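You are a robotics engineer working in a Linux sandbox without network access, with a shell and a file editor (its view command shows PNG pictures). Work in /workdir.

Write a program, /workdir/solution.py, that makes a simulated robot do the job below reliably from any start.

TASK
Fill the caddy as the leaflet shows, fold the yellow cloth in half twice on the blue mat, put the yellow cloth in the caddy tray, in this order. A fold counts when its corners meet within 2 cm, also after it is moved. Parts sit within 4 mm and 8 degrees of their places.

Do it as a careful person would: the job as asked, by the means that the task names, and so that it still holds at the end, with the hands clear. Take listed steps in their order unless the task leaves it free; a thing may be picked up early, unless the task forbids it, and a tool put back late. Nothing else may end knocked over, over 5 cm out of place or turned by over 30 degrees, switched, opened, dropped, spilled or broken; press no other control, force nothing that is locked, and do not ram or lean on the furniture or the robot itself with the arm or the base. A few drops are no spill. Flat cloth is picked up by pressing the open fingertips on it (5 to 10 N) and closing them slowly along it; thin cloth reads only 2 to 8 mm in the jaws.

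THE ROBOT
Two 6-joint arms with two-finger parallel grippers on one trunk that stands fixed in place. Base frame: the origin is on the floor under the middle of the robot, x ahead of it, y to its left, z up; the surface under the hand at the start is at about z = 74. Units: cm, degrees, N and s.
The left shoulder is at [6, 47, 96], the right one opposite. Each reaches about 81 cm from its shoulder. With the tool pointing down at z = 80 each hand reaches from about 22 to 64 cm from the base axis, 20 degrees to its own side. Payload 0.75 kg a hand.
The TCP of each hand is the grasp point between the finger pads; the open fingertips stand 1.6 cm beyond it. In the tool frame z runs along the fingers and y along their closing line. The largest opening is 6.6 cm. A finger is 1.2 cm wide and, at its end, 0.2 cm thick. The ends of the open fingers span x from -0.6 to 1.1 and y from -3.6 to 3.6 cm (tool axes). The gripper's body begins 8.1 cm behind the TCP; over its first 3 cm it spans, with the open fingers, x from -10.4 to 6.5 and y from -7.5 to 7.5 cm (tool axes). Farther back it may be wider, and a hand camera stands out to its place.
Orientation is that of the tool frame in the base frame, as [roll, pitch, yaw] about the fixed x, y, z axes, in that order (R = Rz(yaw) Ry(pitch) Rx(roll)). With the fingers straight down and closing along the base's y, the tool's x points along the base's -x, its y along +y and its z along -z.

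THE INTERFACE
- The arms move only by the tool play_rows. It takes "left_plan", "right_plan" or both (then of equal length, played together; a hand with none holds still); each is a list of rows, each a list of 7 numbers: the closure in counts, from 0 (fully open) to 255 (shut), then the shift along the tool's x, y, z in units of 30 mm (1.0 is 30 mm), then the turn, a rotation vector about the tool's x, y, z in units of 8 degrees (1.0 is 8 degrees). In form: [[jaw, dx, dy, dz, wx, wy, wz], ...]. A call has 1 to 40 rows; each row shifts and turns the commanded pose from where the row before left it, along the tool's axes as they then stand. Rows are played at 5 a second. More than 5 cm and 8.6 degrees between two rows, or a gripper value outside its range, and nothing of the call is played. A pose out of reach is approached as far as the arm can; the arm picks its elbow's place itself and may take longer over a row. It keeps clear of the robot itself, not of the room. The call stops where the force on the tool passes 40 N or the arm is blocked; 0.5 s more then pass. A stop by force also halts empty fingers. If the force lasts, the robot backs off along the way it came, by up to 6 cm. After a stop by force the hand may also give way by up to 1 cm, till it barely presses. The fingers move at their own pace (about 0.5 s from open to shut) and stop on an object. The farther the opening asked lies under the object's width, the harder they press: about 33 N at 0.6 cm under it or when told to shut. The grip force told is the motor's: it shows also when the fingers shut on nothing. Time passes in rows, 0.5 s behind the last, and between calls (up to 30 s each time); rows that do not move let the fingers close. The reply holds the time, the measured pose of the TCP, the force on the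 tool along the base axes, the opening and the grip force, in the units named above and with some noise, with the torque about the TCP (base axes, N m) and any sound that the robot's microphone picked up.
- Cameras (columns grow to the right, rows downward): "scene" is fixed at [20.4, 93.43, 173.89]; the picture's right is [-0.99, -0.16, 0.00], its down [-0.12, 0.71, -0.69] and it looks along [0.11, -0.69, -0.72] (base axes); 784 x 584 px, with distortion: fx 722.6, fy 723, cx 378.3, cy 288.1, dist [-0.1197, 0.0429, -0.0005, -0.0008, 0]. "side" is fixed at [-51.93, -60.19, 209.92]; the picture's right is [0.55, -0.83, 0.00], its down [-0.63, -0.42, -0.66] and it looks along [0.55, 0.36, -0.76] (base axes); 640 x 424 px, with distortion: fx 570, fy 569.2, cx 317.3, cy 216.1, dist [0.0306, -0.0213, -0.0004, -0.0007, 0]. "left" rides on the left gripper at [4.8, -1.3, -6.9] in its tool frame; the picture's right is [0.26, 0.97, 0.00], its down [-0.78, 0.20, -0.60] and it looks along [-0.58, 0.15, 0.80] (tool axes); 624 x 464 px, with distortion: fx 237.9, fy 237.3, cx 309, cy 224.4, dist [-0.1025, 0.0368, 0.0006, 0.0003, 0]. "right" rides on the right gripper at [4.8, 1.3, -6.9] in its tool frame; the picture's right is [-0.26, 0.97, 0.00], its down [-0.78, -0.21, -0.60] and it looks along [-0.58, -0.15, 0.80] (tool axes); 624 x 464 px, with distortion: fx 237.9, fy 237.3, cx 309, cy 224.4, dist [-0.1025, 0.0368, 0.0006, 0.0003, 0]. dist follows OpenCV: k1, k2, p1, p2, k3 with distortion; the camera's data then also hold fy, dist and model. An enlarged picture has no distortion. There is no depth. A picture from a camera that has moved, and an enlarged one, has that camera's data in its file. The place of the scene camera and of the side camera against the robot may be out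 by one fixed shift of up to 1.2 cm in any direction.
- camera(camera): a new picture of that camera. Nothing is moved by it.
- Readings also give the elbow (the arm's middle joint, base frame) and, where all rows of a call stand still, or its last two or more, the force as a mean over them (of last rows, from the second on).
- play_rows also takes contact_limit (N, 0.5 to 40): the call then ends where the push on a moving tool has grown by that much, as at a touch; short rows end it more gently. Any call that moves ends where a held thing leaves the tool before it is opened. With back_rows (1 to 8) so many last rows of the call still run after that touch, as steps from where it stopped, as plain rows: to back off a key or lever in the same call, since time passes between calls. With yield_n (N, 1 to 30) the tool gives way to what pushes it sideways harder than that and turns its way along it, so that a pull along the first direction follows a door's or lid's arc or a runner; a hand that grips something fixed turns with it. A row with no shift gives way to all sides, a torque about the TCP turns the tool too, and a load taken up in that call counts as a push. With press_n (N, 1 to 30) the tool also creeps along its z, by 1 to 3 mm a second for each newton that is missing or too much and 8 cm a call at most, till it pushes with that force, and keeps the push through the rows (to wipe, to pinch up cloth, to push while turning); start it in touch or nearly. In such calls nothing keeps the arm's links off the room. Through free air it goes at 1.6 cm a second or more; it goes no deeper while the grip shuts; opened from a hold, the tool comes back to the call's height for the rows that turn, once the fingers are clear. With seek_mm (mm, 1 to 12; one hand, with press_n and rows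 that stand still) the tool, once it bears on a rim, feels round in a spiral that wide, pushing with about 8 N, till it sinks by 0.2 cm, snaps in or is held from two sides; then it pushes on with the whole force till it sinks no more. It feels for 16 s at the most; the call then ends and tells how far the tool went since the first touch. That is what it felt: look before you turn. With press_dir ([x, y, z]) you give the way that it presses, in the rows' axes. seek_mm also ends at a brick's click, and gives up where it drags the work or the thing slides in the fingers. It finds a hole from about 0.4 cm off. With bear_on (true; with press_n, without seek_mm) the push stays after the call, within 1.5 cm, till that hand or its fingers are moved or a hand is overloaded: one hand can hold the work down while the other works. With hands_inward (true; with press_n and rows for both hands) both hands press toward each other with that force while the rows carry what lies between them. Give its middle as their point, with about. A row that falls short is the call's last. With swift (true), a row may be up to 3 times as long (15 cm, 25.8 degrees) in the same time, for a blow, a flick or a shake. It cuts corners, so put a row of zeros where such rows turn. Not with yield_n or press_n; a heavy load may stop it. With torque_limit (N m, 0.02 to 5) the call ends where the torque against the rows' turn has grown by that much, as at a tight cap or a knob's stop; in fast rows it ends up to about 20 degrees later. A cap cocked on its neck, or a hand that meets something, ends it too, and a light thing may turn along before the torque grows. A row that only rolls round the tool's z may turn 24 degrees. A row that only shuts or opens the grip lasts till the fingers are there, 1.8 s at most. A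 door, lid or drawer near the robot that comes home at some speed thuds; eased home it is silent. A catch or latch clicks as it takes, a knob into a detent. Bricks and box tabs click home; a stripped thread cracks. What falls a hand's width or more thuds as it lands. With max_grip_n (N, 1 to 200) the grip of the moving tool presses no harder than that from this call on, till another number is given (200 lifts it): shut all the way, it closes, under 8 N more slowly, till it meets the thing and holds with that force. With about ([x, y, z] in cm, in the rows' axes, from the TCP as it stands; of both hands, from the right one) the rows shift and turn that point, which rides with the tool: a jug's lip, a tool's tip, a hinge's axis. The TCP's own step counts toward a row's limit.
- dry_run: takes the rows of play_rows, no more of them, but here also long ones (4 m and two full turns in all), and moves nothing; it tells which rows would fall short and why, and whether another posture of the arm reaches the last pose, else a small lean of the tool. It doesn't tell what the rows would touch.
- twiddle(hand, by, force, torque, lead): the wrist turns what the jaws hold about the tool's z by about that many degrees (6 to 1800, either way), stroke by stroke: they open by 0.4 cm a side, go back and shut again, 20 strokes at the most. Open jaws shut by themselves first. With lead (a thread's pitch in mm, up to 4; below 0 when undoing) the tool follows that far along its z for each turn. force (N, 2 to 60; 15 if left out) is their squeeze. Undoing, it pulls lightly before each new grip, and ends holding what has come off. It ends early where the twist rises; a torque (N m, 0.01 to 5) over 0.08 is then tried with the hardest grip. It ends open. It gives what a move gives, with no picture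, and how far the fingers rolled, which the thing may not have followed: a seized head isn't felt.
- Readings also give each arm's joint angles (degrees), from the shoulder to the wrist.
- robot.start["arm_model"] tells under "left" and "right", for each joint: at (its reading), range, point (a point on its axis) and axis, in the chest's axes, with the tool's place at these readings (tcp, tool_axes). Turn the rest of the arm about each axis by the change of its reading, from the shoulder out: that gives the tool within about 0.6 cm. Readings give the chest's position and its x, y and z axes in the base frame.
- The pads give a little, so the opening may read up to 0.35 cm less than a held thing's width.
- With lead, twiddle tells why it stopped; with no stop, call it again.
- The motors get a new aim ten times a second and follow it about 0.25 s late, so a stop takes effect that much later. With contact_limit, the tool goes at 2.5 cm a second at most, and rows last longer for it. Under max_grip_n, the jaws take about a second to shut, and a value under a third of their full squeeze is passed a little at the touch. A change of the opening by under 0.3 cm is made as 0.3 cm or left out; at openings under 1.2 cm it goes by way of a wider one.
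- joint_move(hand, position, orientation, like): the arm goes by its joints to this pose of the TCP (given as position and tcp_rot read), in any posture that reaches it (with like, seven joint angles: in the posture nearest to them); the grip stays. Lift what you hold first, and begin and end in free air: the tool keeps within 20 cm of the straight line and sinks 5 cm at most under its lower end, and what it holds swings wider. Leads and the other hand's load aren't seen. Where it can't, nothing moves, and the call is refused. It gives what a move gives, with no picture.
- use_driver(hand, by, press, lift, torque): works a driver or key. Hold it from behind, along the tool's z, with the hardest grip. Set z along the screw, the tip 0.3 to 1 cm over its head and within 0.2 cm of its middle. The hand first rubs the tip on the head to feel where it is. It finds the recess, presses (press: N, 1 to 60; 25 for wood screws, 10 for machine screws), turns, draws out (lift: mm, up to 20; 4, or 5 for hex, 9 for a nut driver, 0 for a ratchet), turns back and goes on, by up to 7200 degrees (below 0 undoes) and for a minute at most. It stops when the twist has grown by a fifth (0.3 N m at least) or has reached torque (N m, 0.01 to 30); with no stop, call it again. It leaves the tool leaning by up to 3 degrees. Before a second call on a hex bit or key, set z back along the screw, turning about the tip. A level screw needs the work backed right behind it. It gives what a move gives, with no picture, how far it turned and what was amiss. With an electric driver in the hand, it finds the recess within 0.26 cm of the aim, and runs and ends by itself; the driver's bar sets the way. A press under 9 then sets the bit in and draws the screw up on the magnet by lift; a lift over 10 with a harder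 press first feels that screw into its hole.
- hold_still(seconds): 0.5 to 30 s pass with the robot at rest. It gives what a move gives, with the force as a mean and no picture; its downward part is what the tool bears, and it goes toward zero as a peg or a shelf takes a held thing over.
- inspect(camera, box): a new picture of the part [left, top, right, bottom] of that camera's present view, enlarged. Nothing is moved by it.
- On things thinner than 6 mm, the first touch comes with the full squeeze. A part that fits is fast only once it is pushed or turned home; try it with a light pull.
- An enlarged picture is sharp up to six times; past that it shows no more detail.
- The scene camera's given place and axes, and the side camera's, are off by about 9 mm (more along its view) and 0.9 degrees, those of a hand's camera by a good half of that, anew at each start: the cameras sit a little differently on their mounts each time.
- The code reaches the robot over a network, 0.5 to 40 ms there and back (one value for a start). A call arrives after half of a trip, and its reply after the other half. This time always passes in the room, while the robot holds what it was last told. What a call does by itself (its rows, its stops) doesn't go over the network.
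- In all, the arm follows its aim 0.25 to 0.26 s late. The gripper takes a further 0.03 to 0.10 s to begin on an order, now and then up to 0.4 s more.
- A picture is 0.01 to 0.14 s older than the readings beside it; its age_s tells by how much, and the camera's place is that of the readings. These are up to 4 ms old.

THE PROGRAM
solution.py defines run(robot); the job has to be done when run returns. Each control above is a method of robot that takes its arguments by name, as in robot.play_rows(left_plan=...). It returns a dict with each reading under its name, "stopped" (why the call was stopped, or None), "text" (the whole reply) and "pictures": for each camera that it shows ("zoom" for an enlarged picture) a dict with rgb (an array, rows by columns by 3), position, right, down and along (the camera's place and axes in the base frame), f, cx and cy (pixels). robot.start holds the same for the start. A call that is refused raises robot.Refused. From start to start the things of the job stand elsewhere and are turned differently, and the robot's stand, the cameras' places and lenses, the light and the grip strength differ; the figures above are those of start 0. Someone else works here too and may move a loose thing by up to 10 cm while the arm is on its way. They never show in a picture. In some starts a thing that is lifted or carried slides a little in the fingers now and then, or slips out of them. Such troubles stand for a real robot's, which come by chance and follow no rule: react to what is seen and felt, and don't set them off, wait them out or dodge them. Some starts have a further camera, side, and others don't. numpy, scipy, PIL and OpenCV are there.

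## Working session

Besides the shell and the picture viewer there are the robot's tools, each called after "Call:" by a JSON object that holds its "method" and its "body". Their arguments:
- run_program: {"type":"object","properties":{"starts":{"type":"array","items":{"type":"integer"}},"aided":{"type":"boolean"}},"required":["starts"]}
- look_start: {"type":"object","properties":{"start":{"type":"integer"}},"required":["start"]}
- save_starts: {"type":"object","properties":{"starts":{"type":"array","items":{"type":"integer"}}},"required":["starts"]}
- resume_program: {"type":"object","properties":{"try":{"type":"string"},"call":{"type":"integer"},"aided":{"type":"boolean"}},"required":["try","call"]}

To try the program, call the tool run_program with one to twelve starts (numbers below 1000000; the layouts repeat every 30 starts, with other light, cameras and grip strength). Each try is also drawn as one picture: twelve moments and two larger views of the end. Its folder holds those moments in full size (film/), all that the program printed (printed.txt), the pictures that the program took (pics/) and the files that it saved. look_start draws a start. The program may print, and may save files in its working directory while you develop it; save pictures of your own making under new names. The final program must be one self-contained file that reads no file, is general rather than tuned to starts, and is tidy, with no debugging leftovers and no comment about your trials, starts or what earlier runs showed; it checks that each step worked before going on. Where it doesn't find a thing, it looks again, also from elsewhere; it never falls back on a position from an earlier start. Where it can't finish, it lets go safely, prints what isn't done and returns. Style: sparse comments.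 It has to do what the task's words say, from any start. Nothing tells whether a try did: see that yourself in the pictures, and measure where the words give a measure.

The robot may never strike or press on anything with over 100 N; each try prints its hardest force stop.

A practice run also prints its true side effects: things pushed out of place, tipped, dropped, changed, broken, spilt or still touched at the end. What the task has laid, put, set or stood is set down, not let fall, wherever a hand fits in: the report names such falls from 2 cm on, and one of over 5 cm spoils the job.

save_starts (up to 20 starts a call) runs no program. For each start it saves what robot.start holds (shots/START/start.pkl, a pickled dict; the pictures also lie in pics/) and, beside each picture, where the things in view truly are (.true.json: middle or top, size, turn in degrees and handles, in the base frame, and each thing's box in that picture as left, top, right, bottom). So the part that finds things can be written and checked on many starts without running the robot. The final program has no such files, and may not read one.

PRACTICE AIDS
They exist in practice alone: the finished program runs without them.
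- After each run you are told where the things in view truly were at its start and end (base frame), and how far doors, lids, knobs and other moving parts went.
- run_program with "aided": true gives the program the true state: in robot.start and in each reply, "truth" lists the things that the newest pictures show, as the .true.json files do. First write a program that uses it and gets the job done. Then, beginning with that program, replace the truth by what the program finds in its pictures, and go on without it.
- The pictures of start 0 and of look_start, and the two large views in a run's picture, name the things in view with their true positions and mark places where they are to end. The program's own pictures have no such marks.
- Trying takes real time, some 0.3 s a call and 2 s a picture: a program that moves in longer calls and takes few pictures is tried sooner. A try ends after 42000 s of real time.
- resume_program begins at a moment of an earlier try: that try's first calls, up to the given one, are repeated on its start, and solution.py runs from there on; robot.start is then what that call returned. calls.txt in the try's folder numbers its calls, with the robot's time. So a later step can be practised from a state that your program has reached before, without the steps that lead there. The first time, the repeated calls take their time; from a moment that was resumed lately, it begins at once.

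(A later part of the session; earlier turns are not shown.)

```bash
cd /workdir && wc -l src/*.py && cat src/p1_core.py
```

```text
  319 src/p1_core.py
  114 src/p2_view.py
  271 src/p3_survey.py
  119 src/p4_items.py
   78 src/p4b_table.py
  255 src/p5_caddy.py
  244 src/p6_cloth.py
  558 src/p7_fold.py
 1958 total
"""Fill the caddy, fold the yellow cloth twice on the mat and lay it in the caddy's tray.

Lengths are in cm and angles in degrees. A tool pose is [x, y, z, lean_x, lean_y, spin]:
the fingers point down, are spun about the vertical and then lean toward (lean_x, lean_y).
"""
from collections import namedtuple
from contextlib import suppress
from itertools import product

import cv2
import numpy as np
from scipy import ndimage
from scipy.spatial import KDTree
from scipy.spatial.transform import Rotation

TABLE = 74.0
MAT_TOP = TABLE + 0.15
MAT_SIZE = np.array([40.0, 37.0])
MAT_COLOUR = np.float32([74, 104, 135])
CADDY_SIZE = np.array([24.0, 26.8])
WALL_TOP = TABLE + 2.2
RIM = TABLE + 3.0
FLOOR = TABLE + 0.4
WELL_ROW = 10.4
STAND_FRONT, STAND_TOP = 17.5, 83.0

# In the leaflet's order. Each is a round body with a cap; well is its place along the caddy's row.
Item = namedtuple("Item", "name colour label width shoulder cap cap_width height well")
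ITEMS = (
    Item("air duster", "red", "red", 4.4, 9.6, "red", 1.4, 11.8, -8.6),
    Item("putty pot", "green", "green", 3.8, 5.6, "green", 3.8, 5.6, -3.2),
    Item("screen spray", "teal", "teal", 3.2, 7.8, "white", 1.7, 10.6, 1.6),
    Item("swab tube", "white", "dark", 2.7, 8.1, "white", 2.7, 8.1, 5.9),
    Item("keyboard brush", "orange", "orange", 2.2, 5.4, "dark", 1.8, 7.7, 9.7),
)


class Trouble(Exception):
    """A step did not work."""


# ---------------------------------------------------------------- geometry

def first(pair):
    return pair[0]


def norm(v):
    return np.linalg.norm(v, axis=-1)


def unit(v):
    return np.asarray(v) / np.maximum(norm(v), 1e-9)[..., None]


def heading(angle):
    return np.stack([np.cos(np.radians(angle)), np.sin(np.radians(angle))], -1)


def bearing(v):
    return np.degrees(np.arctan2(v[..., 1], v[..., 0]))


def left_of(v):
    return np.stack([-v[..., 1], v[..., 0]], -1)


def wrap(angle, period=360):
    return (angle + period / 2) % period - period / 2


def at_height(xy, z):
    xy = np.asarray(xy, float)[..., :2]
    return np.concatenate([xy, np.broadcast_to(np.asarray(z)[..., None], xy[..., :1].shape)], -1)


def placed(place, points):
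    """Points of a thing that stands at place = [x, y, yaw], in the base frame."""
    points = np.array(points, float)
    ex = heading(place[2])
    points[..., :2] = place[:2] + points[..., :1] * ex + points[..., 1:2] * left_of(ex)
    return points


def rot(vector):
    return Rotation.from_rotvec(np.radians(vector)).as_matrix()


def frame(position, axes):
    out = np.zeros(np.shape(axes)[:-2] + (4, 4))
    out[..., :3, :3], out[..., :3, 3], out[..., 3, 3] = axes, position, 1
    return out


def pose(xy, z, spin, lean=(0, 0)):
    return np.array([xy[0], xy[1], z, lean[0], lean[1], spin], float)


def shifted(tool, xy=(0, 0), z=0):
    return tool + [xy[0], xy[1], z, 0, 0, 0]


def raised(tool, z):
    return shifted(tool, z=max(z - tool[2], 0))


def pose_frame(tool):
    return frame(tool[:3], rot([tool[4], -tool[3], 0]) @ rot([0, 0, tool[5]]) @ np.diag([-1, 1, -1]))


def frame_pose(matrix):
    along = matrix[:3, 2]
    lean = unit(along[:2]) * np.degrees(np.arctan2(norm(along[:2]), -along[2]))
    spin = bearing(-rot([-lean[1], lean[0], 0]) @ matrix[:3, 0])
    return np.r_[matrix[:3, 3], lean, spin]


def robust_fit(misfit, start, mean, spread, noise, rounds=6):
    """Gauss-Newton with a Gaussian prior and Cauchy weights. Gives the fit and its covariance."""
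    x = np.array(start, float)
    prior = 1 / np.asarray(spread, float) ** 2
    for _ in range(rounds):
        r = misfit(x)
        slope = np.stack([(misfit(x + 1e-3 * e) - r) / 1e-3 for e in np.eye(len(x))], 1)
        step = np.zeros(len(x))
        for _ in range(4):
            left = r + slope @ step
            scale = 2 * max(noise, np.median(np.abs(left)))
            weight = 1 / (1 + (left / scale) ** 2) / noise ** 2
            normal = slope.T @ (weight[:, None] * slope) + np.diag(prior)
            step = -np.linalg.solve(normal, slope.T @ (weight * r) + prior * (x - mean))
        x += step
        if np.abs(slope @ step).max() < 0.1 * noise:
            break
    return x, np.linalg.inv(normal)


# ---------------------------------------------------------------- arms

class Arm:
    """One arm. Its poses are true ones: the readings corrected by the fitted errors."""

    UPPER, CRANK, FORE, HAND = 30.585, 11.227, 30.0, 19.98
    OPEN = 6.6
    FRICTION = np.array([0.15, 1.0, 0.4, 0.2, 0.25, 0.15])
    # joint zeros, shift and tilt of the base, shift and turn of the camera
    ERROR_SPREAD = np.array([1, 1, 1, 3, 3, 3, .5, .5, .15, .3, .3, .6, .6, .6, .4, .4, .4])

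    def __init__(self, robot, name):
        self.robot, self.name = robot, name
        self.side = 1 if name == "left" else -1
        self.shoulder = np.array([6.0, 47.0 * self.side, 96.0])
        self.error = np.zeros(len(self.ERROR_SPREAD))
        self.balance = np.ones(3, np.float32)
        self.lead = np.zeros(6)
        self.note(robot.start)
        self.opening = self.OPEN if self.grip < 5 else 0.0

    def note(self, reply):
        def read(key):
            return np.array(reply[f"{self.name}_{key}"], float)
        self.joints = np.delete(read("joint angles"), 2)
        self.joints[[0, 3, 5]] *= -self.side
        self.reading = frame(read("position"),
                             Rotation.from_euler("xyz", read("tcp_rot"), degrees=True).as_matrix())
        self.gap, self.grip, self.force = read("finger_gap"), read("grasp_force"), read("force")

    def chain(self, joints):
        waist, upper, elbow, twist, pitch, roll = np.moveaxis(np.radians(joints), -1, 0)
        bent, fore = upper + np.radians(self.CRANK), upper + elbow
        out = self.UPPER * np.sin(bent) + self.FORE * np.sin(fore)
        up = self.UPPER * np.cos(bent) + self.FORE * np.cos(fore)
        axes = (Rotation.from_euler("ZY", np.stack([waist, fore], -1))
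                * Rotation.from_euler("ZYZ", np.stack([twist, pitch, roll], -1))).as_matrix()
        wrist = self.shoulder + np.stack([out * np.cos(waist), out * np.sin(waist), up], -1)
        return frame(wrist + self.HAND * axes[..., 2], axes)

    def base(self, error):
        tilt = rot([error[9], error[10], 0])
        return frame(self.shoulder + error[6:9] - tilt @ self.shoulder, tilt)

    def corrected(self, joints, reading, error):
        return (self.base(error) @ self.chain(joints + error[:6])
                @ np.linalg.inv(self.chain(joints)) @ reading)

    def camera(self, joints, reading, error):
        return self.corrected(joints, reading, error) @ frame(error[11:14], rot(error[14:]))

    @property
    def tool(self):
        return self.corrected(self.joints, self.reading, self.error)

    @property
    def pose(self):
        return self.unwound(frame_pose(self.tool))

    def outward(self, point):
        return unit(np.asarray(point)[..., :2] - self.shoulder[:2])

    def unwound(self, tool):
        ahead = bearing(self.outward(tool))
        return np.r_[tool[:5], ahead + wrap(tool[5] - ahead)]

    def stretch(self, tool):
        """How far the wrist is from the shoulder in this pose."""
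        target = np.linalg.inv(self.base(self.error)) @ pose_frame(tool)
        return norm(target[:3, 3] - self.HAND * target[:3, 2] - self.shoulder)

    def joints_for(self, tool):
        target = np.linalg.inv(self.base(self.error)) @ pose_frame(tool)
        wrist = target[:3, 3] - self.HAND * target[:3, 2] - self.shoulder
        a, b, c = self.UPPER, self.FORE, min(norm(wrist), self.UPPER + self.FORE - 0.02)
        waist = bearing(wrist)
        upper = np.degrees(np.arctan2(norm(wrist[:2]), wrist[2])
                           - np.arccos((a * a + c * c - b * b) / (2 * a * c))) - self.CRANK
        elbow = np.degrees(np.arccos((c * c - a * a - b * b) / (2 * a * b))) + self.CRANK
        hand = rot([0, -upper - elbow, 0]) @ rot([0, 0, -waist]) @ target[:3, :3]
        twist = bearing(hand[:, 2])
        hand = rot([0, 0, -twist]) @ hand
        pitch, roll = np.degrees(np.arctan2([hand[0, 2], hand[1, 0]], [hand[2, 2], hand[1, 1]]))
        return np.array([waist, upper, elbow, twist, pitch, roll]) - self.error[:6]

    def reaches(self, tool, stretch=59.0):
        joints = self.joints_for(tool)
        return (22 < self.stretch(tool) < stretch and 12 < joints[4] < 120
                and abs(joints[3]) < 140 and abs(joints[5]) < 165)

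    def turning(self, start, end, count):
        """Poses on which each joint turns evenly, so that the wrist never passes through straight."""
        joints = np.linspace(self.joints_for(start), self.joints_for(end), count + 1)[1:] + self.error[:6]
        return [raised(frame_pose(matrix), min(start[2], end[2])) for matrix in self.base(self.error) @ self.chain(joints)]

    def leg(self, start, end, count):
        line = list(np.linspace(start, end, count + 1)[1:])
        return line if min(self.joints_for(tool)[4] for tool in line) > 10 else self.turning(start, end, count)

    def aims(self, path):
        """Joint aims for a path, each running ahead by what the joint's friction holds back."""
        joints = np.unwrap([self.joints_for(tool) for tool in [self.pose, *path]], period=360, axis=0)
        aims = [joints[0] + self.lead]
        for before, after in zip(joints, joints[1:]):
            self.lead = np.clip(self.lead + 3 * (after - before), -self.FRICTION, self.FRICTION)
            aims.append(after + self.lead)
        return np.array(aims)

    def row(self, step=(0, 0, 0, 0, 0, 0)):
        return [float(np.clip(255 * (1 - self.opening / self.OPEN), 0, 255)), *map(float, step)]

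    def play(self, rows, **options):
        reply = self.robot.play_rows(**{f"{self.name}_plan": rows}, **options)
        self.note(reply)
        return reply

    def move(self, *stops, step=4.0, **options):
        poses, path = [self.pose, *map(self.unwound, stops)], []
        for start, end in zip(poses, poses[1:]):
            path += self.leg(start, end, row_count(end - start, step))
        return follow({self: path}, **options)

    def swing(self, tool, wait=1):
        count = int(np.abs(self.joints_for(tool) - self.joints_for(self.pose)).max() / 8) + 1
        return follow({self: self.turning(self.pose, tool, count)}, wait=wait)

    def untangle(self):
        """Go back to the first posture if the wrist has flipped over."""
        if self.joints[4] < 0 or abs(self.joints[3]) > 150:
            self.play([self.row([*self.tool[2, :3], 0, 0, 0])] * 4)
            home = [list(self.robot.start[f"{self.name}_{key}"]) for key in ("position", "tcp_rot", "joint angles")]
            self.note(self.robot.joint_move(hand=self.name, position=home[0], orientation=home[1], like=home[2]))

    def settle(self, tool, within=0.12, tries=8, point=(0, 0, 0), height=None):
        """Correct until the given point of the tool is where this pose would have it."""
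        for _ in range(tries):
            off = ((self.tool - pose_frame(tool)) @ [*point, 1])[:3]
            if norm(off[:2]) < within and abs(off[2]) < (height or 2 * within):
                return True
            self.move(tool, wait=1)
        return False

    def press(self, rows, force, **options):
        down = [float(part) for part in -self.tool[2, :3]]
        return self.play(rows, press_n=force, press_dir=down, **options)

    def jaws(self, opening, rows=1, wait=2, **options):
        plan = []
        for self.opening in np.linspace(self.opening, opening, rows + 1)[1:]:
            plan.append(self.row())
        return self.play(plan + [self.row()] * wait, **options)


def row_count(ways, step):
    return np.maximum(norm(ways[..., :3]) / step, norm(ways[..., 3:]) / 7).astype(int) + 1


def steps_between(frames):
    local = np.linalg.inv(frames[:-1]) @ frames[1:]
    turns = Rotation.from_matrix(local[:, :3, :3]).as_rotvec(degrees=True)
    return np.c_[local[:, :3, 3] / 3, turns / 8]


def follow(paths, wait=0, **options):
    """Move one or both arms along paths of equal length. Gives why it stopped, or None."""
    aims = {arm: arm.aims(path) for arm, path in paths.items()}
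    steps = np.array([steps_between(arm.chain(aim)) for arm, aim in aims.items()])
    turns = np.abs(np.diff(list(aims.values()), axis=1)).max(-1)
    parts = np.max([norm(steps[..., :3]) / 1.6, norm(steps[..., 3:]), turns / 25], (0, 1)).astype(int) + 1
    plans = {}
    for arm, aim in aims.items():
        fine = [aim[:1]] + [np.linspace(a, b, n + 1)[1:] for a, b, n in zip(aim, aim[1:], parts)]
        rows = [arm.row(step) for step in steps_between(arm.chain(np.concatenate(fine)))]
        plans[f"{arm.name}_plan"] = rows + [arm.row()] * wait
    for row in range(0, parts.sum() + wait, 40):
        reply = arm.robot.play_rows(**{k: rows[row:row + 40] for k, rows in plans.items()}, **options)
        for arm in paths:
            arm.note(reply)
        if reply["stopped"]:
            return reply["stopped"]
    return None
```

```bash
cd /workdir && cat src/p6_cloth.py
```

```text
# ---------------------------------------------------------------- seeing and holding cloth

CLOTH = 29.5
CREASE = CLOTH / 2 + 0.3
TIP = 1.6

Corner = namedtuple("Corner", "point inward blunt")
# Its corners go round from the near right by the far right; tips are the rim's nearest points to them.
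Outline = namedtuple("Outline", "corners tips sides yaw")


class Patch:
    """The cloth as it lies on the table, seen from above."""

    CELL = 0.15

    def __init__(self, views, near, level=MAT_TOP + 0.3, grounds=("blue", "wood")):
        spots = grid(near, 45, self.CELL)
        yellow, ground = np.zeros((2,) + spots.shape[:2], bool)
        for view in views:
            pixels = view.project(at_height(spots, level))
            yellow |= sample(view.mask("yellow"), pixels) > 0.5
            ground |= sample(sum(map(view.mask, grounds)) > 0, pixels) > 0.5
        ground = cv2.morphologyEx(np.uint8(ground), cv2.MORPH_OPEN, disc(2)) > 0
        mask = ndimage.binary_fill_holes(largest(cv2.morphologyEx(np.uint8(yellow & ~ground), cv2.MORPH_CLOSE, disc(2))))
        self.points, self.area = spots[mask], mask.sum() * self.CELL ** 2
        if self.area < 15:
            raise Trouble("the cloth is not in view")
        columns, rows = cv2.findContours(np.uint8(mask), cv2.RETR_EXTERNAL, cv2.CHAIN_APPROX_NONE)[0][0][:, 0].T
        self.middle, self.rim = self.points.mean(0), spots[rows, columns]
        self.bare = cv2.dilate(np.uint8(ground), disc(5))[rows, columns] > 0
        self.tree = KDTree(self.points)

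    def inward(self, point, radius=4):
        return unit(self.points[self.tree.query_ball_point(point, radius)].mean(0) - point)

    def corner(self, way, near=None, span=np.inf):
        """Where the rim's sides meet. Blunt tells how unlike a square corner it is: 1 is 12 degrees or 0.6 cm amiss."""
        point = self.farthest(way, near, span)
        rim = np.roll(self.rim, -norm(self.rim - point).argmin(), 0) - point
        sides = [side[np.abs(np.maximum.accumulate(norm(side)) - 3.7) < 2] for side in (rim, rim[::-1])]
        if min(map(len, sides)) < 5:
            return Corner(point, -unit(way), np.inf)
        ways = np.array([unit((norm(side) - norm(side).mean()) @ side) for side in sides])
        normals = left_of(ways)
        vertex = np.linalg.lstsq(normals, [side.mean(0) @ n for side, n in zip(sides, normals)], rcond=None)[0]
        blunt = max(abs(np.degrees(np.arcsin(ways[0] @ ways[1]))) / 12, (norm(rim - vertex).min() - 0.2) / 0.6)
        if blunt > 1.5:
            return Corner(point, self.inward(point), blunt)
        return Corner(point + vertex, unit(ways.sum(0)), blunt)

    def farthest(self, way, near=None, span=np.inf):
        rim = self.rim if near is None else self.rim[self.bare & (norm(self.rim - near) < span)]
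        if not len(rim):
            raise Trouble("the cloth's corner is not where it was")
        return rim[rim @ unit(way) > (rim @ unit(way)).max() - 0.1].mean(0)

    def outline(self, yaw):
        """The four straight sides that fit the rim."""
        yaw += wrap(cv2.minAreaRect(np.float32(self.rim))[2] - yaw, 90)
        ends, lines = [self.farthest(heading(yaw + turn)) for turn in (-135, -45, 45, 135, -135)], []
        for start, end in zip(ends, ends[1:]):
            along, aside = local(np.r_[(start + end) / 2, bearing(end - start)], self.rim).T
            side = self.rim[(np.abs(along) < 0.4 * norm(end - start)) & (aside < 4)]
            line = cv2.fitLine(np.float32([start, *side, end]), cv2.DIST_HUBER, 0.3, 0.01, 0.01)[:, 0]
            lines.append(np.cross([*line[2:], 1], [*line[:2], 0]) * np.sign(line[:2] @ (end - start)))
        corners = np.cross(np.roll(lines, 1, 0), lines)
        corners = corners[:, :2] / np.maximum(corners[:, 2:], 0.01)
        tips = np.array([self.rim[norm(self.rim - corner).argmin()] for corner in corners])
        return Outline(corners, tips, norm(np.roll(corners, -1, 0) - corners), yaw)

    def near_half(self, outline):
        """The near right corner's place, and how far the near half's rim is from that of a flat cloth."""
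        right, left = outline.corners[[0, 3]]
        place = np.r_[right, bearing(left - right) - 90]
        rim = local(place, self.rim)
        x, y = rim[rim[:, 0] < CREASE + 2.5].T
        middle = np.percentile(y, (15, 85)).mean()
        off = np.minimum(np.abs(x), np.abs(np.abs(y - middle) - CLOTH / 2))
        place[:2] = placed(place, [0, middle - CLOTH / 2])
        return place, max(np.percentile(off, 98), *norm(outline.tips - outline.corners)[[0, 3]])


def largest(mask):
    labels, _ = ndimage.label(mask)
    return labels == 1 + np.bincount(labels.ravel(), minlength=2)[1:].argmax()


def lowest_corner(views, grip):
    """A point a little above the lowest one of the cloth that hangs from the grip."""
    heights = np.arange(max(grip[2] - 1.45 * CLOTH, RIM + 2), grip[2] - 0.3 * CLOTH, 0.3)
    spots = np.array([at_height(grid(grip, 13, 0.3), z) for z in heights])
    votes, fingers = np.zeros(spots.shape[:3]), np.all([view.mask("dark") for view in views], 0)
    for view in views:
        near = cv2.dilate(cv2.erode(np.uint8(view.mask("yellow")), disc(1)), disc(16))
        yellow = cv2.dilate(cv2.erode(near & view.mask("straw"), disc(1)), disc(3))
        votes += sample(np.maximum(yellow, 0.6 * fingers), view.project(spots))
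    hull = spots[largest(votes > 2.5)]
    if len(hull) < 300:
        raise Trouble("the hanging cloth's lowest corner was not seen")
    tip = np.median(hull[hull[:, 2] < hull[0, 2] + 0.1], 0)
    return tip + 2.0 * unit(hull[norm(hull - tip) < 3.5].mean(0) - tip)


def fingertips(arm):
    return (arm.tool @ [0, 0, TIP, 1])[:3]


def check_hold(*arms):
    for arm in arms:
        if arm.gap < 0.035:
            raise Trouble(f"the {arm.name} hand does not hold the cloth")


def hand_cloud(arm, tool):
    matrix, wrist = pose_frame(tool), backed(tool, arm.HAND)[:3]
    way = at_height(-arm.outward(wrist), 0.5)
    forearm = wrist + block((0, 12), (-3, 3), (-3, 3)) @ [way, at_height(left_of(way), 0), (0, 0, 1)]
    return np.concatenate([hand_points(arm.OPEN) @ matrix[:3, :3].T + matrix[:3, 3], forearm])


def dangling(arm, point, spin, lean=(0, 0)):
    """The pose with the fingertips at this point in the air, leaning farther out only where it must."""
    out = arm.outward(point)
    most = min(48 + 3 * (point[2] - TABLE), 90) - lean @ out
    for short in range(30):
        for tilt in sorted(np.arange(-40, max(most, 1), 3), key=abs):
            tool = backed(pose(point[:2] - short * out, point[2], spin, lean + tilt * out), TIP)
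            if arm.stretch(tool) < 60 and arm.reaches(tool, 57.5 + norm(tool[3:5]) / 18):
                return tool
    raise Trouble(f"the {arm.name} hand cannot hold the cloth there")


def reachable(arm, tool):
    return dangling(arm, backed(tool, -TIP)[:3], tool[5], tool[3:5])


def tilted(point, spin, tilt):
    """The pose with both fingertips at this point."""
    return backed(pose(point, point[2], spin, tilt * heading(spin)), TIP)


def level(point, way, back=0):
    """The pose with level fingers that point this way, at the point or so far short of it."""
    return backed(pose(point, point[2], way, 90 * heading(way)), back)


def rolled(point, yaw, roll=0, tilt=0):
    """The pose with the fingertips on the point and the wrist rolled to the right and tilted back."""
    axes = rot([0, 0, yaw]) @ rot([roll, 0, 0]) @ rot([0, -tilt, 0]) @ np.diag([-1, 1, -1])
    return backed(frame_pose(frame(point, axes)), TIP)


def scooping(xy, z, yaw, roll, tilt):
    """The rolled pose, half open, whose lower fingertip is this high over the mat."""
    lower = rolled(at_height(xy, MAT_TOP + 0.15 + 0.5 * np.sin(np.radians(tilt)) + z), yaw, roll, tilt)
    return np.r_[(pose_frame(lower) @ [0, 1.7, 0, 1])[:3], lower[3:]]


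def flat_hold(point, way, pitch):
    """The left hand's pose on the corner of a strip that runs this way and whose end is pitched up."""
    axes = rot([0, 0, way]) @ rot([0, pitch, 0]) @ rot([0, 0, -45]) @ rot([0, 40 * (1 - pitch / 90), 0])
    return backed(frame_pose(frame(point, axes[:, [1, 2, 0]])), TIP)


def sweep(stops, step=3.0, wait=1):
    """Move one or both hands through their stops, keeping time with each other."""
    legs = {arm: [arm.pose, *map(arm.unwound, poses)] for arm, poses in stops.items()}
    counts = row_count(np.diff(list(legs.values()), axis=1), step).max(0)
    paths = {arm: sum(map(arm.leg, poses, poses[1:], counts), []) for arm, poses in legs.items()}
    holders = [arm for arm in paths if arm.opening == 0 and arm.gap > 0.08]
    for _ in range(4):
        stopped = follow(paths, wait=wait)
        if not stopped and all(norm(arm.pose[:3] - path[-1][:3]) < 5 for arm, path in paths.items()):
            return
        check_hold(*holders)
        if "left the tool" not in (stopped or ""):
            mark('short', None, why=stopped, off=[arm.pose - path[-1] for arm, path in paths.items()])  # dev
            break
        done = sum(norm(np.array(path)[:, :3] - arm.pose[:3]) for arm, path in paths.items()).argmin()
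        paths = {arm: path[done:] for arm, path in paths.items()}
    raise Trouble("a move was stopped")


def press(plans, force):
    """Play rows with the fingertips of one or both hands pressed down."""
    down = unit(-sum(arm.tool[2, :3] for arm in plans)).tolist()
    reply = next(iter(plans)).robot.play_rows(
        **{f"{arm.name}_plan": rows for arm, rows in plans.items()}, press_n=force, press_dir=down)
    for arm in plans:
        arm.note(reply)
    if reply["stopped"] and "left the tool" not in reply["stopped"]:
        raise Trouble("a hand was stopped on the cloth")


def stroke(arm, way, opening, count):
    """Rows that take the hand this way along the table while its jaws go to the opening."""
    step, rows = np.r_[at_height(way, 0) @ arm.tool[:3, :3] / 3 / count, 0, 0, 0], []
    for arm.opening in np.linspace(arm.opening, opening, count + 1)[1:]:
        rows.append(arm.row(step))
    return rows + [arm.row()]


def rocking(arm, angle):
    return [arm.row((0, 0, 0, angle / 8, 0, 0)), arm.row()]


def slope(arm):
    """By how many degrees the fingertips are out of level."""
    return np.degrees(-arm.tool[2, 1] / arm.tool[2, 2])


def touch(tools, opening, force):
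    for arm in tools:
        arm.opening = opening
    sweep({arm: [shifted(tool, z=1.5)] for arm, tool in tools.items()})
    for arm, tool in tools.items():
        arm.settle(shifted(tool, z=0.6), 0.2, 3, height=0.4)
    press({arm: [arm.row()] * 5 for arm in tools}, force)


def pinch(tools, openings, force=8):
    """Pinch up cloth, from ever wider openings until it holds. A narrow one takes only the top layer."""
    for opening in openings:
        touch(tools, opening, force)
        mark('pressed', next(iter(tools)), aim=np.array([backed(t, -TIP)[:2] for t in tools.values()]))  # dev
        press({arm: rocking(arm, slope(arm)) + stroke(arm, (0, 0), 0, 6) for arm in tools}, force)
        follow({arm: [shifted(arm.pose, z=z) for z in (0, 0.7, 1.4, 2.2)] for arm in tools}, wait=1)
        mark('pinched', next(iter(tools)), opening=opening, gap=[10 * arm.gap for arm in tools])  # dev
        if all(arm.gap > 0.11 for arm in tools):
            return
    for arm in tools:
        arm.jaws(opening)
    raise Trouble("a hand does not get hold of the cloth")


def release(*arms, way=(0, 0)):
    for arm in arms:
        arm.opening = 2.5
    sweep({arm: [arm.pose] * 2 for arm in arms})
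    ways = {arm: way - (2 + norm(way)) * arm.outward(arm.pose) * (arm.stretch(arm.pose) > 58) for arm in arms}
    follow({arm: [shifted(arm.pose, min(z / 4, 1) * ways[arm], z) for z in (2, 4, 7, 11)] for arm in arms})
```

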